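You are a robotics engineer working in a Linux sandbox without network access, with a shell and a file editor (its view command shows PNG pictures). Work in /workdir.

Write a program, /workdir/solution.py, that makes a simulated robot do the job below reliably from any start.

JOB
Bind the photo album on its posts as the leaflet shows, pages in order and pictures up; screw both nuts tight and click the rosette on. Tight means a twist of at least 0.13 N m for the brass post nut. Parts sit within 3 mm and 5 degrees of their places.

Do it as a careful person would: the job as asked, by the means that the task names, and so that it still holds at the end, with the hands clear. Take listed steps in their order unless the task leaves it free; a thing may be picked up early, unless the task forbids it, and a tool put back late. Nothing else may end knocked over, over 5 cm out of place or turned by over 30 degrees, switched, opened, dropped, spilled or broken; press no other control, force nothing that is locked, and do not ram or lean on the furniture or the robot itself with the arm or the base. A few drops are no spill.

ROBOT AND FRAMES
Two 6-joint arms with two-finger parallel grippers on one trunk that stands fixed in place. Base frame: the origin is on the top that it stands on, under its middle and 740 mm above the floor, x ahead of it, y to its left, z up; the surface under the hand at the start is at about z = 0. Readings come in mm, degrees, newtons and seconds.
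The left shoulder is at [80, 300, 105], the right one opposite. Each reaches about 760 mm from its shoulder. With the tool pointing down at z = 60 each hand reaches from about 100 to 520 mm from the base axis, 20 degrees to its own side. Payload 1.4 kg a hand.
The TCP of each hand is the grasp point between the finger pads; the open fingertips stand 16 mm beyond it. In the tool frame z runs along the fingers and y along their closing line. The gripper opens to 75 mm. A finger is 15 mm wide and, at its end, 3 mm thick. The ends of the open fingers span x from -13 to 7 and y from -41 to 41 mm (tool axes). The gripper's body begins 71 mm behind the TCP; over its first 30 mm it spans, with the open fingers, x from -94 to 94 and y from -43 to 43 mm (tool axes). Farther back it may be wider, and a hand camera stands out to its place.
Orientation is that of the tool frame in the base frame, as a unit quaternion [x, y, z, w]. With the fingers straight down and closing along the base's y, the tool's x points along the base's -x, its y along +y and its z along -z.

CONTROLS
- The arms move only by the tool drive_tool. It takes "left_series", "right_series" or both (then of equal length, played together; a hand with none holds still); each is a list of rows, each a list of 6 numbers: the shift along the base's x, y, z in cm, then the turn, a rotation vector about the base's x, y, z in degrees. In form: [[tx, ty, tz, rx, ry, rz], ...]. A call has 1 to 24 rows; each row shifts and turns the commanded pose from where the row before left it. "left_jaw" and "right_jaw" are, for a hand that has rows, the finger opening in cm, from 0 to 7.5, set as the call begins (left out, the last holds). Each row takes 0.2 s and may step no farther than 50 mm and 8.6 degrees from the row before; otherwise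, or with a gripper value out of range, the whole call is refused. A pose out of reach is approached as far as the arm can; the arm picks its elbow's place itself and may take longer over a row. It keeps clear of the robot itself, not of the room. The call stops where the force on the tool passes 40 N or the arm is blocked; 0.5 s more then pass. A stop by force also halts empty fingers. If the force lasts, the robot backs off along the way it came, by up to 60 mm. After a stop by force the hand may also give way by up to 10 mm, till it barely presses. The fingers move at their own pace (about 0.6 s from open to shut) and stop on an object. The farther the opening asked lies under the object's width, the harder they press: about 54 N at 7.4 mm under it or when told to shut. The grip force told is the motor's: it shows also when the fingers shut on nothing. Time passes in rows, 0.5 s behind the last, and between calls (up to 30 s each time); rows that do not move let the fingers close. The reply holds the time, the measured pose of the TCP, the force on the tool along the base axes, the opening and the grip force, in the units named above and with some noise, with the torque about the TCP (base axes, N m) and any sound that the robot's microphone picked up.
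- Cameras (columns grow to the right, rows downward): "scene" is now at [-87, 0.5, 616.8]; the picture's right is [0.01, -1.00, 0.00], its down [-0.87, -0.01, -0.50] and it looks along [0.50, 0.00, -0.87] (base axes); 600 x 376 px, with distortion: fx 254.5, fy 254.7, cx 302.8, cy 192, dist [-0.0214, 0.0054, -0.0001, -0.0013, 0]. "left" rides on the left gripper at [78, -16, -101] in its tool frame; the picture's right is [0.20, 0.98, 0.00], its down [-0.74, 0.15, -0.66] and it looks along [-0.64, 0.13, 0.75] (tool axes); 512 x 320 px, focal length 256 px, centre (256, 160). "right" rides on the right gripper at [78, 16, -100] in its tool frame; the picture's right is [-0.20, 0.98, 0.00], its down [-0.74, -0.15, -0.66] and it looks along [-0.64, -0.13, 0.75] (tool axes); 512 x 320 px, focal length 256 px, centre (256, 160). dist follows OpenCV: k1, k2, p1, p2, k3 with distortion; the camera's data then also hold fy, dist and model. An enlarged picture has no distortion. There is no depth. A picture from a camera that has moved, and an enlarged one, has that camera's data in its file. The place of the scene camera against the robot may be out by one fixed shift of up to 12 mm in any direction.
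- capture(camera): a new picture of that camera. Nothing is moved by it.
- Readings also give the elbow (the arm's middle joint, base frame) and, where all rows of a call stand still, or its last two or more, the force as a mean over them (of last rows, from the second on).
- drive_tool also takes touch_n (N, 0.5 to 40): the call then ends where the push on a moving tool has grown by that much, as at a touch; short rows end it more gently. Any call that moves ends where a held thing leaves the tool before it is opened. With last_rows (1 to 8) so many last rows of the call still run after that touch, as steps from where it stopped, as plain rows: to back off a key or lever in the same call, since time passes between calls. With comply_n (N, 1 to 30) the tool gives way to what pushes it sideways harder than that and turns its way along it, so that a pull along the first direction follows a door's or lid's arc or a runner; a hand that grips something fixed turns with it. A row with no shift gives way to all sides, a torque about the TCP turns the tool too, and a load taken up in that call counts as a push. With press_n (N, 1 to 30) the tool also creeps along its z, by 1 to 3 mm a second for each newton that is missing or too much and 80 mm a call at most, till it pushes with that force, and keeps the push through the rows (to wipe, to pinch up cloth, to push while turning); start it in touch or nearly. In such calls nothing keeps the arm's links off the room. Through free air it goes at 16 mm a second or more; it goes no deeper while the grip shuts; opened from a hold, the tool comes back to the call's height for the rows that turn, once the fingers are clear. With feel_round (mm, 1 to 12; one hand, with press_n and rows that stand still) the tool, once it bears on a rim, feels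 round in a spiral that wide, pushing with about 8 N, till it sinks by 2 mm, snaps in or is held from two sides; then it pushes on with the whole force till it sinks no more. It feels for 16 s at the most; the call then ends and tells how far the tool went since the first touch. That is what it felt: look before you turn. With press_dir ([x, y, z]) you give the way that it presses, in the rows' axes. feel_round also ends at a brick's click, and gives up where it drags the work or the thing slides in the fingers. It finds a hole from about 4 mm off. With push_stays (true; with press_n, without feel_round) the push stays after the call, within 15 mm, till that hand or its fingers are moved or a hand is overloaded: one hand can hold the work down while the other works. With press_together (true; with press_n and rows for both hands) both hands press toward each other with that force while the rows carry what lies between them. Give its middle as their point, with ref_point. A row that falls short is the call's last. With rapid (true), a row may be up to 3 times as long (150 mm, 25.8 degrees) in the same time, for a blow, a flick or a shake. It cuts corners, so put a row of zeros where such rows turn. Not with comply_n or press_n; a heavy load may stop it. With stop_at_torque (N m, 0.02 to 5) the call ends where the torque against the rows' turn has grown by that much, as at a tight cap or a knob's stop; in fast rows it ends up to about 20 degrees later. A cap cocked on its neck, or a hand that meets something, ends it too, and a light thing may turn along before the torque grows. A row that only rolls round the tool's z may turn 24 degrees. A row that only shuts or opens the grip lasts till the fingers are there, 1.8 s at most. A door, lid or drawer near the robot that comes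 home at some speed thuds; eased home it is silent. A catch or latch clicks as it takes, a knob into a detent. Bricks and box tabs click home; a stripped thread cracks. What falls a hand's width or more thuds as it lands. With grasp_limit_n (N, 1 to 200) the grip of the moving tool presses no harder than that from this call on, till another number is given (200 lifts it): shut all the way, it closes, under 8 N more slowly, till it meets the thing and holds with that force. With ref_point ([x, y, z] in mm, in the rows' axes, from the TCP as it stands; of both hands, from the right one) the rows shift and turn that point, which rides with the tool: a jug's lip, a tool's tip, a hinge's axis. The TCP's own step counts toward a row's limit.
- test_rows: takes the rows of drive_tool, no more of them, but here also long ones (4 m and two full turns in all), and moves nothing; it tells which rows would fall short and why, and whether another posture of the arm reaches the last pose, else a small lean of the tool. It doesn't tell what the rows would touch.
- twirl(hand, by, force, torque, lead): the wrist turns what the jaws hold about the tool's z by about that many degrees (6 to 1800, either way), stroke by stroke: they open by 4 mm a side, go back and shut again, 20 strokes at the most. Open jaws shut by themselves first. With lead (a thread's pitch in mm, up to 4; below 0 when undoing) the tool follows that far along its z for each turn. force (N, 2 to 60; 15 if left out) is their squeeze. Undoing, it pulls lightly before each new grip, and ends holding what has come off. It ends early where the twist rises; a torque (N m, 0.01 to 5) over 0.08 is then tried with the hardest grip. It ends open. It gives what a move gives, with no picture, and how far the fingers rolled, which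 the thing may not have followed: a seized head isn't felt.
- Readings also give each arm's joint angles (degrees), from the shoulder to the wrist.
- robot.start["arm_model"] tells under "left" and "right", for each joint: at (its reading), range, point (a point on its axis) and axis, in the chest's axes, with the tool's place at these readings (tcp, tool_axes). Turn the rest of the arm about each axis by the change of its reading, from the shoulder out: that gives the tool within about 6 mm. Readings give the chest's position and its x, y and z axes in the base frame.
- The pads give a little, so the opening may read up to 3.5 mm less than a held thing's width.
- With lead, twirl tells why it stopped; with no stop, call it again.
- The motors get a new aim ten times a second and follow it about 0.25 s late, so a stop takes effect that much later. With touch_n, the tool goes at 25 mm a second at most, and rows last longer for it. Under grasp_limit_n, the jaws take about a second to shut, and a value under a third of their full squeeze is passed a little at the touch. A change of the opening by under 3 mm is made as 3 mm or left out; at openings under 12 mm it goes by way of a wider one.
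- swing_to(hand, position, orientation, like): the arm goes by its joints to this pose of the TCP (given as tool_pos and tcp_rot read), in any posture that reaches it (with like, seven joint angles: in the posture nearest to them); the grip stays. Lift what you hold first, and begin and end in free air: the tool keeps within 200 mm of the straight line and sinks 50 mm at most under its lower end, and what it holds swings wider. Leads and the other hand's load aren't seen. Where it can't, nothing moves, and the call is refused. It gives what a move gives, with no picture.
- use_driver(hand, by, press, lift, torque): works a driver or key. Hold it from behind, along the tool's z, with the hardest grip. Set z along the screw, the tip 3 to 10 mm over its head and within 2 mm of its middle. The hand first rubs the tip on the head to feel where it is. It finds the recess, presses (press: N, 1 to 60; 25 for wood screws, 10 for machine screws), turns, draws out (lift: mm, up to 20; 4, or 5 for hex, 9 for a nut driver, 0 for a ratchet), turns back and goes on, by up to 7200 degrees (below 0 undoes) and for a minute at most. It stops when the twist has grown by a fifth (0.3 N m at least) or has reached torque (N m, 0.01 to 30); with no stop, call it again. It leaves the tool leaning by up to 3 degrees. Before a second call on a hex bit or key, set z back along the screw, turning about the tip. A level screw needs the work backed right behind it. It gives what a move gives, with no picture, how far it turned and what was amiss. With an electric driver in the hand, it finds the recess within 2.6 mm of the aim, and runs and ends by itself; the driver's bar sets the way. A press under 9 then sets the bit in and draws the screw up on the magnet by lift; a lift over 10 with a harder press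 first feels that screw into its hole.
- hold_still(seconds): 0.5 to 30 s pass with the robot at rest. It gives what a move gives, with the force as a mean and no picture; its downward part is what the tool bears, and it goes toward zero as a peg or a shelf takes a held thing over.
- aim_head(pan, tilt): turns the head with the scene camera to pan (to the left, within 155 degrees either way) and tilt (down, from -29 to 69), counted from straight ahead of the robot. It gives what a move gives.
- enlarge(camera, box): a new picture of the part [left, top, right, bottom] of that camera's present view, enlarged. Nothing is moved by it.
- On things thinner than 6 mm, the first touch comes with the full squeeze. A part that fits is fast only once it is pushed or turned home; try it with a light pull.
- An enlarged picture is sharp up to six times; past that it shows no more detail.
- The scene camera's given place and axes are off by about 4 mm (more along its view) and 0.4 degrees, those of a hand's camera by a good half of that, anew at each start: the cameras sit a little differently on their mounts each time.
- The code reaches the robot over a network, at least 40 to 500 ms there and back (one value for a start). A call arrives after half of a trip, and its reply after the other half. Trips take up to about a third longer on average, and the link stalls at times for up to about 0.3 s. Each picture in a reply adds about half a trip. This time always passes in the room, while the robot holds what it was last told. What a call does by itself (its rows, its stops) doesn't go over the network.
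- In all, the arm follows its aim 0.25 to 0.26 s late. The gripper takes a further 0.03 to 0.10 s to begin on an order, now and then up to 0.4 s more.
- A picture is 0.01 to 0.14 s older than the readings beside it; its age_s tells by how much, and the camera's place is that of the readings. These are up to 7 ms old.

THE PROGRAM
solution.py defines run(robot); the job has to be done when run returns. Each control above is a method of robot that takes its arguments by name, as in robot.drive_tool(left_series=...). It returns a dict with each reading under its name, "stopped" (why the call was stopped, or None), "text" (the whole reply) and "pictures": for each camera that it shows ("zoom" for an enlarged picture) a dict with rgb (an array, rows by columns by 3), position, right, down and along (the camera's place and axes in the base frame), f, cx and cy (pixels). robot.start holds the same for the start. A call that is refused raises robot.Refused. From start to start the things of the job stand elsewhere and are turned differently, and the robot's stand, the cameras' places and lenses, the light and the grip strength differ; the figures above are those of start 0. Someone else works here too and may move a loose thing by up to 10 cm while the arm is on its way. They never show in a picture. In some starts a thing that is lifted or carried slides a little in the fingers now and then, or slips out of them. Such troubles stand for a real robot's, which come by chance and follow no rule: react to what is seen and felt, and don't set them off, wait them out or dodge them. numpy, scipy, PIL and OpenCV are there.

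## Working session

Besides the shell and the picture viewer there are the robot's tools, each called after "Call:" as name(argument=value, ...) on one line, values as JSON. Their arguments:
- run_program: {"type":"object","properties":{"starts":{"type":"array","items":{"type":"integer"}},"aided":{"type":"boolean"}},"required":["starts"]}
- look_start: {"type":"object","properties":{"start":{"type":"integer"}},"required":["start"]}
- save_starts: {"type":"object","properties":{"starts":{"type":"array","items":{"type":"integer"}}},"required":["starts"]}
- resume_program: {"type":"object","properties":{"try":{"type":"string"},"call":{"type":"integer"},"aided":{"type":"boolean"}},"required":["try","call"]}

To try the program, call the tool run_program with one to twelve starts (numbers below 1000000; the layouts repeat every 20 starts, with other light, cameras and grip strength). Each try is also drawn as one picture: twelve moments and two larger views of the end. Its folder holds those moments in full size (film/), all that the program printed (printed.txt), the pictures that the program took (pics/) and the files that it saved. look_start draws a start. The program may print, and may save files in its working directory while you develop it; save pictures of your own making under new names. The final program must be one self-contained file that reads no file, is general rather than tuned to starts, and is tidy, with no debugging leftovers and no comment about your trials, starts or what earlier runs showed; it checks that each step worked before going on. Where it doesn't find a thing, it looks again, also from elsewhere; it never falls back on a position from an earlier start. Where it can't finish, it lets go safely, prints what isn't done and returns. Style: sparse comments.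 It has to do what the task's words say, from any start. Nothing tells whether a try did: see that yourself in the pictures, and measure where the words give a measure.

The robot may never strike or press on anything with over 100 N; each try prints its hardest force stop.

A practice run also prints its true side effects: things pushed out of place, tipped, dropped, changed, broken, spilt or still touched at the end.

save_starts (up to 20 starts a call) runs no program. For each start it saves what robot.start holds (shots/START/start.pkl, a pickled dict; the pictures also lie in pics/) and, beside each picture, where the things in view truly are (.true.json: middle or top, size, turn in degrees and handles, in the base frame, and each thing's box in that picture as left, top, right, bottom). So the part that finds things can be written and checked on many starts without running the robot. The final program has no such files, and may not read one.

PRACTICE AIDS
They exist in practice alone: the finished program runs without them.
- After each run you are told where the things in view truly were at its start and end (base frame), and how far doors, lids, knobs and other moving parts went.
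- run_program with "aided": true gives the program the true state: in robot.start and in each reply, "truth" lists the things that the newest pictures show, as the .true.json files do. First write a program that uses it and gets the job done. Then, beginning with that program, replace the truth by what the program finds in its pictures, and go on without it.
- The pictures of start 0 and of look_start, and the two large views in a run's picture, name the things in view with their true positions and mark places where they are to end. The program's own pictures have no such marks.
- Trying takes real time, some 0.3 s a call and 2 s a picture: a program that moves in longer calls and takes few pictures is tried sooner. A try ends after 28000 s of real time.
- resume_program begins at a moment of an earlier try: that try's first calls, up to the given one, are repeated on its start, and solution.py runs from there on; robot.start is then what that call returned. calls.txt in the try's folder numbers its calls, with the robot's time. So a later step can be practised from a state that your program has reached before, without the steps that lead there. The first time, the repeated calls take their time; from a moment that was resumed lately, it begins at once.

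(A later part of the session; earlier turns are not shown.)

```bash
cd /workdir; cat src/1_geom.py src/4_job.py src/9_run.py; cat build.py
```

```text
"""Binds the photo album: threads pages, spacers and cover on the posts, screws both nuts down, clicks the rosette on.

Lengths are in mm, poses are 4 x 4 matrices in the base frame. A flat part's origin is the middle of its
underside, with x toward its holes; a round part's origin is the middle of its underside, with z as its axis.
"""
from functools import lru_cache
from itertools import product

import cv2
import numpy as np
from scipy.spatial.transform import Rotation

LEAFLET = ['blue', 'spacer', 'yellow', 'spacer', 'pink', 'spacer', 'green', 'spacer', 'orange', 'spacer', 'cover']
TABLE, MAT, RAILS = 0.0, 9.0, 19.0
POSTS = np.array([[20.0, -50.0], [20.0, 50.0]])
POST_TOP, SHOULDER = 56.0, 44.5
STUD, STUD_HEIGHT = np.array([-8.0, 0.0]), 6.0
FINGERTIP = 16.0
UP = np.array([0.0, 0.0, 1.0])


class Trouble(Exception):
    pass


def unit(v):
    return v / (np.linalg.norm(v, axis=-1, keepdims=True) + 1e-12)


def turn(vector):
    return cv2.Rodrigues(np.asarray(vector, float))[0]


def turn_of(R):
    return Rotation.from_matrix(R[:3, :3]).as_rotvec()


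def pose(p=(0, 0, 0), R=np.eye(3)):
    T = np.eye(4)
    T[:3, :3], T[:3, 3] = R, p
    return T


def spin(x=0.0, y=0.0, z=0.0):
    return pose(R=turn(np.radians([x, y, z])))


def shift(x=0.0, y=0.0, z=0.0):
    return pose((x, y, z))


def inv(T):
    return pose(-T[:3, :3].T @ T[:3, 3], T[:3, :3].T)


def carry(T, points):
    return np.asarray(points, float) @ T[:3, :3].T + T[:3, 3]


def nudge(T, d):
    """Shifts a pose by d[:3] and turns it about its own origin by d[3:], both in base axes."""
    return pose(T[:3, 3] + d[:3], turn(d[3:]) @ T[:3, :3])


def between(A, B):
    return np.r_[B[:3, 3] - A[:3, 3], turn_of(B[:3, :3] @ A[:3, :3].T)]


def apart(A, B):
    d = between(A, B)
    return np.linalg.norm(d[:3]), np.degrees(np.linalg.norm(d[3:]))


def heading(T):
    return np.degrees(np.arctan2(T[1, 0], T[0, 0]))


def lean(T):
    return np.degrees(np.arccos(np.clip(T[2, 2], -1, 1)))


def level(T):
    return shift(*T[:3, 3]) @ spin(z=heading(T))


def pointing(yaw, tilt=0.0):
    """Tool orientation: fingers down, turned by yaw, then tilted about the closing line (below 0 lowers the camera)."""
    return spin(z=yaw) @ spin(y=180) @ spin(y=tilt)


def spread(mm, degrees):
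    """Covariance of a pose from its standard deviations."""
    return np.diag(np.r_[np.ones(3) * mm, np.radians(np.ones(3) * degrees)] ** 2)


def block(*ranges):
    return np.array(list(product(*ranges)), float)


def lathe(profile, at=(0, 0), n=32):
    a = np.arange(n) * 2 * np.pi / n
    return np.vstack([np.c_[at[0] + r * np.cos(a), at[1] + r * np.sin(a), np.full(n, z)] for r, z in profile])


LYING = spread((8, 8, 0.05), (0.02, 0.02, 6))
BOARD = ((-154, 208), (-282, 282))


def around(thing, margin):
    points = thing.points()
    return block(*zip(points.min(0) - margin, points.max(0) + margin))


class Job:
    def __init__(self, robot):
        self.robot, self.head = robot, Head(robot)
        self.arms = [Arm(robot, 'left'), Arm(robot, 'right')]
        self.loose, self.stack, self.rounds, self.fitted = [], [], [], []
        self.back = self.posts = self.board = self.fixtures = None
        self.hold = self.eye = self.placer = self.berth = None
        self.disturbed, self.done = False, 0

    def other(self, arm):
        return self.arms[1 - self.arms.index(arm)]

    def nearer(self, thing):
        return min(self.arms, key=lambda arm: arm.span(thing.p))

    def landmarks(self):
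        return self.loose + [self.stack[-1] if self.stack else self.back, self.posts]

    def inside_mat(self, point):
        """How far inside the mat's edge a point lies."""
        x, y, _ = carry(inv(self.board), point)
        return min(x - BOARD[0][0], BOARD[0][1] - x, y - BOARD[1][0], BOARD[1][1] - y)

    def heights(self, *without):
        """A plan of how high things stand on and round the board, in cells of 2 mm, each thing with a margin."""
        things = [t for t in self.loose + self.stack + self.rounds + self.fitted + [self.posts] if t not in without]
        pieces = self.fixtures + [carry(t.T, points) for t in things for _, points in t.shapes]
        pieces += [carry(t.T, lathe([(3, thickness('cover') + STUD_HEIGHT)], STUD)) for t in self.stack if t.kind == 'cover']
        plan = np.zeros((500, 700), np.float32)
        for points in sorted(pieces, key=lambda p: p[:, 2].max()):
            hull = cv2.convexHull(self.cells(points)[:, ::-1].copy())
            cv2.fillConvexPoly(plan, hull, points[:, 2].max())
            cv2.polylines(plan, [hull], True, points[:, 2].max(), 2)
        x, y = np.mgrid[-500:500:2, -700:700:2]
        leaflet, neighbours = 1.6 * (x - BOARD[0][1]) + 5, 45.0 * (np.abs(y) > BOARD[1][1] + 30)
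        return np.maximum(plan, np.maximum(leaflet, neighbours))

    def cells(self, points):
        return np.clip(carry(inv(self.board), points)[:, :2] / 2 + (250, 350), 0, (499, 699)).round().astype(np.int32)

    def clearance(self, plan, T, hand):
        """By how much the points of a hand stay over the plan; its body is given more room than its fingers."""
        points = carry(T, hand)
        return (points[:, 2] - plan[tuple(self.cells(points).T)] - (2 + np.abs(hand[:, 0]) / 20) * (hand[:, 2] < -20)).min()

    def confirm(self, thing, views, play=spread((8, 8, 8), (0.5, 0.5, 6))):
        """Fits a rough find in an enlarged scene picture and tells whether it is what it seemed."""
        view = next((v for v in views if v.sees(around(thing, 6)).all()), None)
        if view is None:
            view = self.head.look(around(thing, 12))
            views.append(view)
        fit = Fit([view], [thing], {thing: play}, (6, 3, 1.5, 1))
        DBG.log('confirm', thing.kind, thing.p, heading(thing.T), fit.count(), fit.edges[0].holes)  #dbg
        return fit.holds(share=0.55) and (thing.kind == 'back' or max(fit.edges[0].holes, default=0) > 0.4)

    def lay(self, thing, z):
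        """Slides a flat part along the scene camera's line of sight till it lies level at that height."""
        eye = self.head.camera.p
        thing.T = shift(*(eye + (thing.p - eye) * (z - eye[2]) / (thing.p[2] - eye[2]))) @ spin(z=heading(thing.T))

    def survey(self):
        """Finds the album and the flat parts, and corrects the scene camera by their known sizes."""
        for arm in self.arms:
            arm.park(80)
        for pan in (12, 35, -15):
            self.head.aim(pan, 55)
            xs, ys = (150, 560), (-330 + 8 * (pan - 12), 600 + 8 * (pan - 12))
            wide = self.head.look(block(xs, ys, (MAT,)))
            self.head.cast[:] = colour_cast(wide, xs, ys)
            views, self.loose = [], []
            self.back = next((t for t in spot_flat(wide, 'back', xs, ys, MAT, 4) if self.has_posts(t, views)), None)
            if self.back is None:
                continue
            xs, ys = self.back.p[0] + np.array([-220, 200]), self.back.p[1] + np.array([-300, 300])
            wide = self.head.look(block(xs, ys, (MAT,)))
            for kind in sorted(set(LEAFLET)):
                for thing in spot_flat(wide, kind, xs, ys, RAILS, LEAFLET.count(kind) + 3):
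                    wanted = sum(t.kind == kind for t in self.loose) < LEAFLET.count(kind)
                    if wanted and np.linalg.norm(thing.p - self.back.p) > 40 and self.confirm(thing, views):
                        self.loose.append(thing)
            if len(self.loose) >= 6:
                break
        else:
            raise Trouble('the album and its parts were not found')
        things = self.loose + [self.back]
        for thing in things:
            self.lay(thing, MAT if thing is self.back else RAILS)
        was = self.head.camera.T  #dbg
        Fit(views, things, {self.head.camera: spread((0.1, 0.1, 10), (0.5, 0.5, 0.01)), **{t: LYING for t in things}}, (3, 2, 1, 1))
        self.posts = Thing('posts', self.back.T.copy())
        self.board = shift(z=-self.back.p[2]) @ level(self.back.T)
        self.fixtures = [carry(self.board, block(*BOARD, (MAT,))), carry(self.board, block((-37, 37), (-84, 84), (RAILS,)))]
        if len(self.loose) < len(LEAFLET):
            self.review()
        for thing in (t for t in self.loose if not t.astray):
            w = max(15, half_width(thing.kind) - 3)
            self.fixtures += [carry(thing.T, block((-w, w), (y - 4, y + 4), (0,))) for y in (-44, 44)]
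        DBG.log('head', between(was, self.head.camera.T) * [1, 1, 1, 57.3, 57.3, 57.3], 'cast', self.head.cast)  #dbg
        for t in things + [self.posts]: DBG.log(t.kind, t.p, heading(t.T))  #dbg

    def review(self):
        """Checks that the loose flat parts still lie where they did, and looks for those that are missing."""
        wanted = LEAFLET[len(self.stack):]
        xs, ys = self.back.p[0] + np.array([-260, 210]), self.back.p[1] + np.array([-340, 340])
        for degrees in (80, 20):
            for arm in self.arms:
                arm.park(degrees)
            views = []
            self.loose = [t for t in self.loose if not t.astray and self.confirm(t, views, spread((1, 1, 0.05), (0.02, 0.02, 1)))]
            wide = self.head.look(block(xs, ys, (MAT,)))
            for kind in sorted(set(wanted)):
                for thing in (t for z in (RAILS, MAT + 40) for t in spot_flat(wide, kind, xs, ys, z, 8)):
                    same = [t for t in self.loose if t.kind == kind]
                    if len(same) >= wanted.count(kind):
                        break
                    if self.confirm(thing, views, spread((10, 10, 15), (8, 8, 6))):
                        if all(np.linalg.norm((thing.p - t.p)[:2]) > 8 for t in same + [t for t in self.stack + [self.back] if HUES[t.kind] == HUES[kind]]):
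                            thing.astray = lean(thing.T) > 3 or abs(thing.p[2] - RAILS) > 4
                            if not thing.astray:
                                self.lay(thing, RAILS)
                            self.loose.append(thing)
                            DBG.log('astray', kind, thing.p, heading(thing.T), lean(thing.T), DBG.truth(self.robot, kind))  #dbg
            if len(self.loose) == len(wanted):
                return

    def has_posts(self, back, views):
        if not self.confirm(back, views):
            return False
        view = self.head.look(around(Thing('posts', back.T), 25))
        brass = likeness(view.colours(view.rgb), 'posts').astype(np.float32)
        near = block(np.arange(-3, 4), np.arange(-3, 4), POST_TOP - np.arange(2, 9)).reshape(49, 7, 3)
        for T in (back.T, back.T @ spin(z=180)):
            DBG.log('brass', [view.sample(brass, view.project(carry(T, near + (x, y, 0)))[0]).mean(1).max() for x, y in POSTS])  #dbg
            if all(view.sample(brass, view.project(carry(T, near + (x, y, 0)))[0]).mean(1).max() > 0.5 for x, y in POSTS):
                back.T = T
                return True
        return False

    def unslip(self, view, things):
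        """The parts lie parallel, so a camera's fit can slip along them; this tries other places on that line."""
        first, found = view.camera.T, []
        for y in (0, 12, -12, 24, -24, 36, -36):
            view.camera.T = shift(*self.board[:3, 1] * y) @ first
            hits, share = Fit([view], things, {view.camera: spread(10, 3)}, (7, 3, 1.5)).count()
            found.append((hits, view.camera.T))
            if share > 0.72 or hits < 60:
                break
        view.camera.T = max(found, key=lambda f: f[0])[1]

    def locate(self, arm, view, without=None):
        """Finds the true pose of a hand's camera from the things in its view, and lets the arm learn from it."""
        things = [t for t in self.landmarks() if t is not without]
        camera, guess = view.camera, view.camera.T
        for search in ([9, 13] if arm.views == 0 else [0, 4]):
            camera.T = guess
            if search:
                swing_camera(view, things, search)
            rough = search or arm.views < 4
            if rough:
                Fit([view], things, {camera: spread(10, 3)}, (10, 6, 3))
            if arm.views < 4:
                self.unslip(view, things)
            fit = Fit([view], things, {camera: spread(5, 1.5) if rough else spread(2, 0.5)})
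            DBG.log('locate', arm.side, search, fit.count())  #dbg
            if fit.holds(hits=100, share=0.45 if arm.views else 0.62):
                arm.learn_camera(camera.T, fit.covariance(camera))
                return True
        camera.T = guess
        return False

    def calibrate(self, arm):
        self.other(arm).park()
        views = []
        for x, y, yaw, tilt in ((0, 150, 90, -10), (-20, 90, 50, 0), (-60, 200, 10, -20), (10, 130, 105, 5), (-90, 100, 60, -30), (40, 160, 90, -25)):
            y = arm.sign * np.clip(arm.sign * self.back.p[1] + y, 10, 400)
            T = shift(self.back.p[0] + x, y, 135) @ pointing(-arm.sign * yaw, tilt)
            for _ in range(4):
                if arm.room(arm.solve(T)) > 3:
                    arm.travel(T, 75)
                    view = arm.look()
                    if not views:
                        arm.cast[:] = colour_cast(view, self.back.p[0] + np.array([-150, 180]), self.back.p[1] + np.array([-270, 270]))
                    self.locate(arm, view)
                    views.append(view)
                    break
                T = shift(-25, 0, -5) @ T
        if arm.views < 2:
            raise Trouble(f'the {arm.side} hand camera does not recognise the board')
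        arm.learn_fingers(views)
        DBG.log('errors', arm.side, np.degrees(arm.errors[:6]), arm.errors[12:15], arm.errors[18:21], arm.errors[24:], 'cast', arm.cast)  #dbg


def run(robot):
    job = DBG.load(robot)  #dbg
    if job: return job.work()  #dbg
    Binder(robot).work()
import sys,glob,re
final='final' in sys.argv
src=''.join(open(f).read() for f in sorted(glob.glob('/workdir/src/[0-9]_*.py')))
if final:
    src=''.join(l for l in src.splitlines(True) if '#dbg' not in l)
else:
    res=[a for a in sys.argv[1:] if ':' in a]
    for a in sys.argv[1:]:
        if a.endswith('.py'): src+='\n\n'+open(a).read()
    src+='\nRESUME = %r\n'%((f"/workdir/runs/{res[0].split(':')[0]}",int(res[0].split(':')[1])) if res else None,)
    src+=open('/workdir/src/dev.py').read()
open('/workdir/solution.py','w').write(src)
compile(src,'solution.py','exec')
```

```bash
cd /workdir; cat src/7_fit.py
```

```text
SNUG, TIGHT, FIRM = 0.1, 0.13, 0.28


class Binder(Handler):
    """Screws the nuts down and clicks the rosette on. Places 0 and 1 are the posts, place 2 is the stud."""

    def target(self, k):
        if k < 2:
            return carry(self.posts.T, (*POSTS[k], POST_TOP))
        return carry(self.stack[-1].T, (*STUD, thickness('cover') + STUD_HEIGHT))

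    def over(self, k, yaw, height):
        """The upright tool pose that has the held part's underside that high over a post or the stud."""
        R = pointing(yaw)
        return shift(*(self.target(k) + height * UP - carry(R, self.hold[:3, 3]))) @ R

    def anchor(self, arm, others=()):
        """Corrects a hand's pose by its own view of the cover; gives the view, or None."""
        cover = self.stack[-1]
        view = arm.look(np.vstack([around(cover, 3), carry(arm.T, block((-25, 25), (-25, 25), (0, 25)))]))
        for nut in self.fitted:
            view.hide(nut.points(), 2)
        clear = view.clear.copy()
        if arm.load:
            view.hide(Thing(arm.load.kind, arm.T @ self.hold).points(), 4)
        fit = Fit([view], [cover, *others], {view.camera: spread((3, 3, 2), 0.3)}, (5, 2, 1, 1))
        view.clear = clear
        DBG.log('   anchor', between(arm.T @ arm.seat(), view.camera.T) * DEG, fit.count())  #dbg
        if not fit.holds(hits=45, share=0.27):
            return None
        arm.fix = view.camera.T @ inv(arm.T @ arm.seat()) @ arm.fix
        return view

    def from_side(self, arm, points):
        view = self.other(arm).look(points, 6)
        view.camera = self.eye
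        arm.mask(view)
        return view

    def askew(self, views, thing, hits):
        """Whether the held part's outlines fit much better if it is tipped in the fingers."""
        for azimuth in range(0, 360, 60):
            trial = round_part(thing.kind, middle(thing), (spin(z=azimuth) @ spin(y=20))[:3, 2])
            if Fit(views, [trial], {trial: spread(2, 6)}).count()[0] > 1.4 * max(hits, 30) and lean(trial.T) > 12:
                return True
        return False

    def track_round(self, arm, thing, k):
        """Measures the held part against the album with both hands' cameras."""
        for reach in (2.5, 4, 6):
            own, point = self.anchor(arm), self.target(k)
            thing.T = arm.T @ self.hold
            if own is not None:
                side = self.from_side(arm, np.vstack([around(thing, 12), point]))
                side.hide(point + lathe([(3, 0), (3, -12)], n=8), 1)
                fit = Fit([own, side], [thing], {thing: spread(2, 2 if k < 2 else 0.3)}, (reach, 2, 1, 1))
                DBG.log('   track', between(arm.T @ self.hold, thing.T) * DEG, fit.count(thing, own), fit.count(thing, side), 'in hand', carry(inv(arm.T), middle(thing)), 'miss', thing.p - point, 'lean', lean(thing.T), arm.force)  #dbg
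                if not fit.holds(share=0.45) and self.askew([own, side], thing, fit.count()[0]):
                    raise Trouble(f'the {thing.kind} is askew in the fingers')
                if all(fit.holds(thing, view, 8, 0.25) for view in (own, side)):
                    self.hold = inv(arm.T) @ thing.T
                    return thing.p - point
            arm.rest()
        raise Trouble(f'the {thing.kind} is not seen in the fingers')

    def aside(self, arm, yaw):
        """A pose to wait at, out of the watching cameras' way."""
        T = shift(*self.target(2)[:2] + (0, 170 * arm.sign), HOVER)
        return max((arm.within_reach(T @ pointing(yaw + a)) for a in (0, 20, 40, 60)), key=lambda P: min(2.5, arm.room(arm.solve(P))))

    def put_on(self, arm, thing, k, depth):
        """Lines the held part up over a post or the stud and slides it on that far."""
        yaw = max((-105, -90, -120, -135, -75), key=lambda a: min(4, *(arm.room(arm.solve(self.over(k, a, h))) for h in (0, 16))))
        arm.travel(self.aside(arm, yaw))
        self.watch(self.other(arm))
        self.sight_posts(arm)
        arm.travel(hover(self.over(k, yaw, 0)))
        self.placer = arm
        pushes = 0
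        for i in range(24):
            miss = self.track_round(arm, thing, k)
            if miss[2] < -depth:
                return
            if miss[2] < 4 and np.linalg.norm(miss[:2]) < (0.7 + 0.04 * i if miss[2] > -1.5 else 2) and pushes < 4:
                pushes, gain, height = pushes + 1, 0.5, min(miss[2], 1) - 3.5
            else:
                pushes, gain, height = 0, 0.8, 2.5
            arm.slide(between(arm.T, self.over(k, yaw, height)) * [gain, gain, 1, 1, 1, 0], pace=4)
        raise Trouble(f'the {thing.kind} does not go on')

    def at_post(self, arm, k, yaw):
        """The tool pose that has the pads on a nut on post k, leaning outward if the arm's reach asks for that."""
        top = self.target(k)
        across = np.cross(unit((top - arm.pivots[0]) * [1, 1, 0]), UP)
        for angle in np.radians(np.arange(0, 10, 0.5)):
            T = pose(top, turn(across * angle)) @ pointing(yaw) @ shift(2, 0, -11.5 if k < 2 else -14)
            if arm.room(arm.solve(T)) > 2.5:
                break
        return T

    def arc(self, arm, k, end, step):
        start = end + (heading(arm.T) - end) % 360 - 180
        start -= 360 * round((start - arm.bearing(self.target(k))) / 360)
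        return [self.at_post(arm, k, yaw) for yaw in np.linspace(start, end, int(abs(end - start) / step) + 2)]

    def depth(self, arm, thing, k):
        """How far a part's underside is below the tip of its post or stud, gauged by the cover; 0 if it isn't there."""
        tip = self.target(k)
        view = self.from_side(arm, tip + block(*[(-25, 25)] * 3))
        view.camera, clear = Thing('camera', self.eye.T), view.clear.copy()
        for j in range(k + 1):
            view.hide(self.target(j) + lathe([(16, -11), (16, 12)]))
        fit = Fit([view], [self.stack[-1]], {view.camera: spread((3, 3, 0.05), 0.01)}, (4, 2, 1))
        DBG.log('   slid', view.camera.p - self.eye.p, fit.count())  #dbg
        view.clear = clear
        play, across = spread((0.3, 0.3, 3), 0.2), unit(np.cross(UP, tip - view.camera.p))
        play[:3, :3] += 4 * np.outer(across, across)
        found = []
        for down in (3, 5.5, 8, 10.5):
            thing.T = pose(tip - down * UP, thing.T[:3, :3])
            found.append((Fit([view], [thing], {thing: play}, (5, 2, 1)).count(), thing.T))
        (hits, share), thing.T = max(found, key=lambda f: f[0])
        DBG.log('depth', thing.p - tip, (hits, share), [f[0][0] for f in found], DBG.truth(self.robot, thing.kind))  #dbg
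        return (tip[2] - thing.p[2]) * (hits >= 20 and share >= 0.27)

    def regrip(self, arm, nut, k, yaw, squeeze, look=False):
        arm.trace(self.arc(arm, k, yaw, 23), rapid=True)
        for _ in range(2):
            if look:
                self.anchor(arm, [nut])
            if apart(arm.T, self.at_post(arm, k, yaw))[0] > 1.5:
                arm.move(self.at_post(arm, k, yaw), within=1.5)
            arm.jaw(0, grasp_limit_n=squeeze)
            DBG.log('regrip', between(self.at_post(arm, k, yaw), arm.T) * DEG, arm.gap, arm.force)  #dbg
            if abs(arm.gap + 1 - 2 * RADIUS['nut']) < 3:
                return
            arm.jaw(40)
            look = True
        raise Trouble('the fingers do not find the nut on its post')

    def wind(self, arm, k, yaw, torque, drop):
        """Turns the gripped nut clockwise to that yaw or till the twist reaches the torque, and lets go."""
        fast = torque <= SNUG
        poses = self.arc(arm, k, yaw, 15 if fast else 3)
        poses = [shift(z=-drop * i / len(poses)) @ T for i, T in enumerate(poses)]
        stop = arm.trace(poses, catch_up=False, rapid=fast, stop_at_torque=torque)['stopped'] or ''
        DBG.log('wind', torque, stop[:60], heading(arm.T) % 360 - 180, between(poses[-1], arm.T)[:3], arm.gap, arm.force, arm.twist)  #dbg
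        arm.jaw(40)
        return stop

    def tighten(self, arm, nut, k):
        """Short pulls under the hardest grip, till two of them meet the torque. A weak grip slips before FIRM."""
        ahead, met = arm.bearing(self.target(k)), 0
        for torque in (FIRM,) * 5 + (TIGHT + 0.05,) * 3:
            self.regrip(arm, nut, k, ahead + 70, 200, True)
            met += 'torque' in self.wind(arm, k, ahead + 40, torque, 0)
            if met == 2:
                return True
        return False

    def screw(self, arm, nut, k):
        """Runs a nut down in long strokes under a light grip and tightens it."""
        ahead, drop = arm.bearing(self.target(k)), 1.0
        arm.jaw(40)
        for stroke in range(32):
            self.regrip(arm, nut, k, ahead + 95, 25, stroke == 0)
            if self.wind(arm, k, ahead - 95, SNUG, drop) and self.tighten(arm, nut, k):
                break
            if stroke % 3 == 2:
                drop = 3.0 if 0 < self.depth(arm, nut, k) < 7 else 1.0
        else:
            raise Trouble('a nut does not come tight')
        arm.move(arm.within_reach(shift(z=24) @ arm.T))
        if self.depth(arm, nut, k) < 9:
            raise Trouble('a nut is tight but not down on the cover')

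    def resume(self, arm, kind, k):
        """The part that an earlier go has left on a post or the stud, with the open fingers round it; or None."""
        yaw = arm.bearing(self.target(k)) - 60
        arm.travel(self.aside(arm, yaw), 45)
        self.watch(self.other(arm))
        self.sight_posts(arm)
        thing = Thing(kind, np.eye(4))
        if self.depth(arm, thing, k) < (2 if k < 2 else 4):
            return None
        T = self.at_post(arm, k, yaw)
        arm.travel(arm.above(T))
        self.anchor(arm, [thing])
        arm.move(T, within=1.5)
        return thing

    def mount(self, kind, k):
        """Gets a round part on its post or stud with the nearer arm, and leaves the hand there."""
        arm = self.nearer(self.posts)
        thing = self.resume(arm, kind, k) if self.placer and not arm.load else None
        if thing is None:
            thing = arm.load or self.fetch(kind, arm)
            DBG.save(self)  #dbg
            self.put_on(arm, thing, k, 5 if k < 2 else 3.5)
        return arm, thing

    def fit_nut(self, k):
        arm, nut = self.mount('nut', k)
        self.screw(arm, nut, k)
        self.fitted.append(nut)

    def click_on(self):
        """Presses the rosette on its stud a little harder each time, till it snaps."""
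        arm, rosette = self.mount('rosette', 2)
        if not (arm.load or arm.grip(rosette, 2 * RADIUS['rosette'])):
            raise Trouble('the fingers do not find the rosette on its stud')
        aim = arm.T[2, 3]
        for _ in range(16):
            reply, aim = arm.slide(np.r_[0, 0, -2, 0, 0, 0], pace=2), aim - 2
            DBG.log('press', arm.T[:3, 3], lean(arm.T), arm.force)  #dbg
            snapped = 'snap' in str(reply.get('heard'))
            if snapped or reply['stopped'] or arm.force[2] > 34:
                break
        if not reply['stopped']:
            arm.slide(np.r_[0, 0, max(0, arm.T[2, 3] - aim - 3), 0, 0, 0], pace=4)
        arm.release()
        arm.slide(np.r_[0, 0, 25, 0, 0, 0])
        if self.depth(arm, rosette, 2) < (4.5 if snapped else 6.1):
            raise Trouble('the rosette has not clicked on')
        self.fitted.append(rosette)

    def engaged(self, arm):
        """Whether the round part in a hand is on its post or stud, so that a pull would lift the album."""
        if not arm.load or arm.load.kind not in RADIUS:
            return False
        miss = (arm.T @ self.hold)[:3, 3] - self.target(len(self.fitted))
        return np.linalg.norm(miss[:2]) < 3 and miss[2] < -2.5

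    def lift_clear(self, arm):
        arm.rest()
        if self.engaged(arm) or (not arm.load and arm.gap < 60):
            arm.release()
        arm.rise()

    def fold_away(self, arm):
        if arm.load:
            arm.put_back()
            self.placer = None
        arm.park()

    def recover(self, keep):
        """Gets both hands clear. Unless it is to be kept for another go, a held part goes back to where it lay."""
        arms = sorted(self.arms, key=lambda a: (bool(a.load), -np.linalg.norm(a.T[:3, 3] - (self.posts.p if self.posts else 0))))
        for action, arm in product((self.lift_clear, self.fold_away), arms):
            try:
                if action == self.lift_clear or not (keep and arm.load):
                    action(arm)
            except (Trouble, self.robot.Refused) as trouble:
                print(f'While clearing the {arm.side} hand: {trouble}.')

    def work(self):
        steps = [('finding the album', self.survey), ('finding the small parts', self.scan)]
        steps += [(f'calibrating the {arm.side} arm', self.calibrate, arm) for arm in self.arms]
        steps += [(f'the {kind} part', self.add, kind) for kind in LEAFLET]
        steps += [('the first nut', self.fit_nut, 0), ('the second nut', self.fit_nut, 1), ('the rosette', self.click_on)]
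        failures = 0
        while self.done < len(steps) and failures < 6:
            DBG.save(self)  #dbg
            name, step, *arguments = steps[self.done]
            try:
                step(*arguments)
                self.done, failures, self.disturbed, self.placer = self.done + 1, 0, False, None
            except (Trouble, self.robot.Refused) as trouble:
                print(f'Trouble with {name}: {trouble}.')
                DBG.log('TROUBLE', traceback.format_exc()[-600:])  #dbg
                failures, self.disturbed = failures + 1, True
                self.recover(keep=failures % 2)
        self.recover(keep=False)
        print('Not done: ' + ', '.join(step[0] for step in steps[self.done:]) + '.' if self.done < len(steps) else 'The album is bound.')
```

```bash
cd /workdir; cat src/5_flat.py
```

```text
class Stacker(Job):
    """Threads the flat parts on the posts. The scene camera and the idle hand's camera guide each one in."""

    def seat_height(self):
        return thickness('back') + sum(thickness(t.kind) for t in self.stack)

    def place(self, kind, z):
        """The pose of a part with its holes on the posts, its underside z above that of the back cover."""
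        return self.posts.T @ shift(20.0 * (kind == 'spacer'), 0, z)

    def footing(self, kind):
        """How low the fingertips may go beside the next part: to the back cover's nest, the stack, or a photo."""
        return max(RAILS - MAT, self.seat_height() + 4 * (kind == 'spacer'))

    def grip_across(self, thing, plan, yaw, tilt, roll, offset):
        """A grip across a flat part's width that goes as deep as its surroundings allow: cost, pose on it, opening."""
        R, width, choices = spin(y=roll) @ pointing(yaw, tilt), 2 * half_width(thing.kind), []
        depth = min(4, SHOULDER - 3 - self.footing(thing.kind)) + abs(roll) * width / 200
        tips = carry(R, TIP)
        G = shift(-tips[:, 0].mean(), offset - tips[:, 1].mean(), -depth - tips[:, 2].min()) @ R
        for spare in (20, 10):
            opening = min(75, width + spare)
            rise = max(0, 0.5 - self.clearance(plan, thing.T @ G, skin(opening)))
            cost = rise / 2 + 3 * max(0, rise - 5) + 20 / spare + abs(tilt) * (0.1 if tilt < 0 else 0.3) + abs(offset) * 0.15 + abs(roll)
            choices.append((cost, shift(z=min(rise, depth + 1)) @ G, opening))
        return min(choices, key=lambda c: c[0])

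    def plan_flat(self, thing):
        """The best grip with which an arm can both take a flat part and thread it, as (arm, pose on it, opening)."""
        album = [self.place(thing.kind, z) for z in (POST_TOP + 16, self.seat_height() + 6)]
        plan, choices = self.heights(thing), []
        offsets = (0, -12, 12, -22, 22) + (() if thing.kind == 'spacer' else (-34, 34, -46, 46))
        ways = block((90, -90), (0, -10, -20, -28, 10, 20), (0, -5, 5), offsets)
        for cost, G, opening, yaw in sorted((self.grip_across(thing, plan, *way) + (way[0],) for way in ways), key=lambda c: c[0]):
            for arm in self.arms:
                score, room, q = cost + 2 * (yaw * arm.sign > 0) - 0.005 * arm.sign * thing.p[1], 8.0, None
                best = min((c[0] for c in choices), default=np.inf)
                for T in [thing.T, shift(z=24) @ thing.T] + album:
                    if room >= 1 and score - room < best:
                        q = arm.solve(T @ G, q)
                        room = min(room, arm.room(q))
                if room >= 1 and score - room < best:
                    choices.append((score - room, arm, G, opening))
        if not choices:
            raise Trouble(f'the {thing.kind} part cannot be gripped where it lies')
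        DBG.log('grips', thing.kind, choices[-1][1].side, choices[-1][0], choices[-1][2][:3, 3], heading(choices[-1][2]), 180 - lean(choices[-1][2]), choices[-1][3])  #dbg
        return choices[-1][1:]

    def lookout(self, arm):
        """A pose from which an arm's camera has the posts in sight from its own side."""
        middle = carry(self.posts.T, (20, 0, POST_TOP - 10))
        for azimuth, elevation, distance in ((110, 25, 400), (120, 23, 400), (125, 22, 380), (125, 22, 350), (135, 21, 350), (130, 21, 320)):
            T = arm.aimed(middle, arm.sign * azimuth, elevation, distance)
            if arm.room(arm.solve(T)) > 3:
                return T
        raise Trouble(f'the {arm.side} hand cannot watch the posts')

    def watch(self, arm):
        T = self.lookout(arm)
        if apart(arm.T, T)[0] > 20:
            arm.travel(T, 75)
            arm.rest()
            self.locate(arm, arm.look())
            self.eye = Thing('camera', arm.T @ arm.seat())

    def make_way(self, arm, point):
        """Keeps the idle arm clear of work at a point: at its lookout if that is far enough, else folded away."""
        if np.linalg.norm((self.lookout(arm)[:3, 3] - point)[:2]) > 300:
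            self.watch(arm)
        else:
            arm.park()

    def stereo(self, holder, points):
        watcher = self.other(holder)
        views = [self.head.look(points), watcher.look(points, 6)]
        views[1].camera = self.eye
        for view in views:
            holder.mask(view)
        return views

    def sight_posts(self, holder):
        """Ties the watching camera to the scene camera by the album. Hidden tips are told from the top part's holes."""
        watcher = self.other(holder)
        self.eye = Thing('camera', watcher.T @ watcher.seat())
        top = self.stack[-1] if self.stack else self.back
        views = self.stereo(holder, carry(self.posts.T, block((-32, 32), (-80, 80), (top.p[2] - MAT, POST_TOP + 10))))
        for view in views:
            for nut in (t for t in self.fitted + self.rounds if t.kind == 'nut'):
                view.hide(nut.points(), 2)
        Fit(views, [top, self.posts], {self.eye: spread(3, 0.3), top: spread((1, 1, 1), 0.3), self.posts: spread((1, 1, 0.005), (0.005, 0.005, 0.5))}, (4, 2))
        fit = Fit(views, [top, self.posts], {self.eye: spread(2, 0.1), top: spread(2, 1), self.posts: spread((1, 1, 0.005), (0.005, 0.005, 0.5))}, (1.5, 1, 1))
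        DBG.log('posts', self.posts.p, heading(self.posts.T), [fit.count(self.posts, v) for v in views], 'top', between(self.place(top.kind, 0), top.T) * DEG, [fit.count(top, v) for v in views])  #dbg
        if not all(fit.holds(self.posts, view, 12, 0.4) for view in views):
            if not all(fit.holds(top, view, 60, 0.35) for view in views):
                raise Trouble('the album is not in sight')
            self.posts.T = shift(z=self.posts.p[2] - top.p[2]) @ level(top.T) @ inv(self.place(top.kind, 0)) @ self.posts.T

    def refind(self, arm, thing):
        """Measures a loose flat part with the hand's camera, and with the scene camera too if it is off its rails."""
        view = arm.look()
        self.locate(arm, view, thing)
        was = thing.T  #dbg
        if thing.astray:
            above = self.head.look(around(thing, 12))
            arm.mask(above)
            Fit([view, above], [thing], {thing: spread(5, 5)}, (6, 3, 1.5))
        fit = Fit([view], [thing], {thing: spread((3, 3, 1), (0.3, 0.3, 2))}, (6, 3, 1.5, 1))
        DBG.log('refind', thing.kind, between(was, thing.T) * DEG, fit.count(), fit.edges[0].holes)  #dbg
        if not fit.holds(hits=50, share=0.5):
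            raise Trouble(f'the {thing.kind} part has moved')

    def pick(self, thing):
        kind = thing.kind
        for _ in range(1 + thing.astray):
            arm, G, opening = self.plan_flat(thing)
            high = arm.within_reach(shift(z=max(20, MAT + POST_TOP + 16 - thing.p[2])) @ thing.T @ G)
            self.make_way(self.other(arm), thing.p)
            arm.travel(high, opening)
            self.refind(arm, thing)
        arm.move(shift(z=18) @ thing.T @ G)
        self.refind(arm, thing)
        arm.move(thing.T @ G, pace=8, within=1.2)
        DBG.log('at grip', between(thing.T @ G, arm.T) * DEG, arm.force)  #dbg
        if apart(arm.T, thing.T @ G)[0] > 5:
            raise Trouble(f'the fingers do not get round the {kind} part')
        if not arm.grip(thing, 2 * half_width(kind)):
            arm.jaw(opening)
            raise Trouble(f'the grip missed the {kind} part')
        if thing in self.loose:
            self.loose.remove(thing)
            self.berth = thing.T
        self.hold = inv(arm.T) @ thing.T
        arm.source = self.berth @ inv(self.hold)
        arm.slide(np.r_[0, 0, 20, 0, 0, 0], pace=10)
        arm.move(high, pace=20)
        return arm

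    def in_hand(self, arm, thing):
        view = arm.look()
        thing.T = arm.T @ self.hold
        fit = Fit([view], [thing], {thing: spread(3, 3)}, (6, 3, 1.5, 1))
        DBG.log('in hand', between(arm.T @ self.hold, thing.T) * DEG, fit.count(), arm.gap)  #dbg
        if not fit.holds(hits=40, share=0.45):
            raise Trouble(f'the {thing.kind} part is askew in the fingers')
        self.hold = inv(arm.T) @ thing.T

    def track(self, arm, thing, rough):
        """Measures the held part with both watching cameras, and corrects the hand's pose by it."""
        for _ in range(3):
            thing.T = arm.T @ self.hold
            views = self.stereo(arm, around(thing, 8))
            fit = Fit(views, [thing], {thing: spread(3, 2)}, (5, 2.5, 1.2, 1) if rough else (2.5, 1.2, 1))
            DBG.log('   track', between(arm.T @ self.hold, thing.T) * DEG, [fit.count(thing, v) for v in views], 'sd', np.sqrt(np.diag(fit.covariance(thing))) * DEG)  #dbg
            if all(fit.holds(thing, view, *((15, 0.12) if rough else (30, 0.4))) for view in views) and fit.holds(hits=70, share=0.33):
                arm.fix = thing.T @ inv(arm.T @ self.hold) @ arm.fix
                return
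            arm.rest()
            rough = True
        raise Trouble(f'the {thing.kind} part is not seen in the fingers')

    def misses(self, thing):
        """Each hole's place against its post's tip."""
        local = carry(inv(self.posts.T) @ thing.T, np.c_[holes(thing.kind), np.zeros(2)])
        return local - np.c_[POSTS, [POST_TOP] * 2]

    def insert(self, arm, thing):
        """Lines the holes up over the tips and lowers the part in measured steps till the fingers are at the stack.
        It sways past the shoulders under the threads. Where it catches it is lifted a little and centred again."""
        aim, stride, tolerance, catches = None, 99, 0.9, 0
        for _ in range(60):
            self.track(arm, thing, abs(stride) > 8)
            miss = self.misses(thing)
            off, z = np.linalg.norm(miss[:, :2], axis=1).max(), miss[:, 2] + POST_TOP
            tips = carry(inv(self.hold), fingertips(arm.gap))[:, 2].min()
            floor = min(self.footing(thing.kind) + 2 - min(tips, 0), SHOULDER - 4.5)
            lag = 0 if aim is None or z.min() > POST_TOP + 0.5 else z.mean() - aim
            caught, on, past = lag > 2.2, z.max() < POST_TOP - 1.5, z.max() < SHOULDER - (1.8 if catches < 6 else -1)
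            DBG.log('miss', miss.ravel(), lean(thing.T), arm.force, 'sent', (aim or 0) - POST_TOP, 'floor', floor - POST_TOP, 'CAUGHT' * int(caught))  #dbg
            if past and (caught or z.mean() <= floor + 2.2):
                return arm.slide(np.r_[0, 0, lag * caught, 0, 0, 0])
            aim, gain, sway = None, 0.8, 0
            if caught:
                catches, stride = catches + 1, lag + 3.5
            elif off < (2 if on else tolerance) and z.max() < POST_TOP + 4.5 and np.ptp(z) < 3:
                if past:
                    aim = max(floor, z.mean() - 15)
                elif z.max() < POST_TOP - 3.8:
                    aim, sway = SHOULDER - 4.5, 2.0
                else:
                    aim, sway = min(z.mean(), POST_TOP + 1) - 6, 1.5 * (catches > 0)
                gain, stride = 0.6, aim - z.mean()
            else:
                height = z.mean() if on else POST_TOP + (6 if off > 2 or z.max() > POST_TOP + 10 else 2.5)
                gain, tolerance, stride = 1.0 if off > 2 else 0.8, min(tolerance + 0.1, 1.5), height - z.mean()
            d = between(arm.T, self.place(thing.kind, z.mean()) @ inv(self.hold)) * [gain, gain, 1, 0.9, 0.9, gain] + np.r_[0, 0, stride, 0, 0, 0]
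            if sway:
                arm.sway(d, sway, catches)
            else:
                arm.slide(d, pace=3 if abs(stride) < 8 else 5)
            if catches > 9:
                break
        raise Trouble(f'the {thing.kind} part does not go on the posts')

    def beside(self, arm, T):
        return arm.within_reach(shift(0, 150 * arm.sign, self.posts.p[2] + POST_TOP + 35 - T[2, 3]) @ T)

    def thread(self, arm, thing):
        ready = self.place(thing.kind, POST_TOP + 16)
        arm.move(self.beside(arm, ready @ inv(self.hold)), pace=30)
        self.watch(self.other(arm))
        self.in_hand(arm, thing)
        self.sight_posts(arm)
        arm.move(ready @ inv(self.hold), pace=25)
        self.insert(arm, thing)
        arm.release()
        arm.move(shift(z=self.posts.p[2] + POST_TOP + 18 - thing.p[2]) @ arm.T)

    def hanging(self, arm, kind):
        """The next part as both watching cameras see it on the posts, or None."""
        views = self.stereo(arm, carry(self.posts.T, block((-32, 32), (-80, 80), (0, POST_TOP + 10))))
        best, most = None, 0
        for z in np.arange(self.seat_height(), POST_TOP, 6):
            thing = Thing(kind, self.place(kind, z))
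            fit = Fit(views, [thing], {thing: spread((1, 1, 3), (2, 1 if kind == 'spacer' else 4, 0.5))}, (4, 2, 1))
            DBG.log('hanging', z - self.seat_height(), between(self.place(kind, self.seat_height()), thing.T) * DEG, [fit.count(thing, v) for v in views])  #dbg
            fits = fit.holds(thing, views[0], 50, 0.4) and fit.holds(hits=max(110, most), share=0.45)
            if fits and np.abs(self.misses(thing)[:, :2]).max() < 4.5 and views[0].shows(thing):
                best, most = thing, fit.count()[0]
        return best

    def tamp(self, thing):
        """Wipes a part that hangs on the posts to and fro with the shut fingertips, so that it centres and sinks."""
        arm, miss = self.nearer(self.posts), self.misses(thing)
        z = miss[:, 2] + POST_TOP
        self.watch(self.other(arm))
        y = np.clip(10 * (z[1] - z[0]), -20, 20)
        T = self.posts.T @ shift(21.5, y, z.max() + thickness(thing.kind) + 5) @ pointing(-90 * arm.sign, -10) @ shift(2, 0, -FINGERTIP)
        arm.travel(arm.above(T), 0)
        self.locate(arm, arm.look())
        arm.move(T, within=1.5)
        toward = unit(-miss.mean(0) * [1, 1, 0])
        way = np.vstack([np.outer([0, 0, 0, 2, 4, 6, 4, 2, 0, -2, -4, -2], toward), np.outer([0, 2, 4, 2, 0, -2, -4, -2, 0], np.cross(UP, toward))])
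        arm.follow(np.c_[way, 0 * way], press_n=3, press_dir=[0, 0, -1])
        DBG.log('tamp', between(T, arm.T) * DEG, arm.force)  #dbg
        arm.slide(np.r_[0, 0, 25, 0, 0, 0])
        arm.rise()
        return arm

    def seated(self, arm, kind):
        """Tells whether the next part is on the stack. One that hangs on the posts is pushed down or threaded anew."""
        for attempt in range(5):
            arm.travel(self.beside(arm, self.posts.T @ pointing(-90 * arm.sign)), 75)
            self.watch(self.other(arm))
            thing = self.hanging(arm, kind)
            if thing is None:
                return False
            height = self.misses(thing)[:, 2].max() + POST_TOP
            if height - self.seat_height() < 2.8:
                thing.T = self.place(kind, self.seat_height())
                self.stack.append(thing)
                return True
            if attempt % 2 and height > SHOULDER - 2 and lean(thing.T) < 8:
                self.placer = arm = self.pick(thing)
                self.thread(arm, thing)
            else:
                self.placer = arm = self.tamp(thing)
        raise Trouble(f'the {kind} part sticks on the posts')

    def next_part(self, kind):
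        known = [t for t in self.loose if t.kind == kind]
        if not known:
            raise Trouble(f'no {kind} part is to be seen')
        return min(known, key=lambda t: (not t.astray, t.p[0]))

    def add(self, kind):
        arm = next((arm for arm in self.arms if arm.load), None)
        if arm is None and self.disturbed:
            if self.placer and self.seated(self.placer, kind):
                return
            self.review()
        self.placer = arm = arm or self.pick(self.next_part(kind))
        self.thread(arm, arm.load)
        if not self.seated(arm, kind):
            raise Trouble(f'the {kind} part is not on the posts')
```

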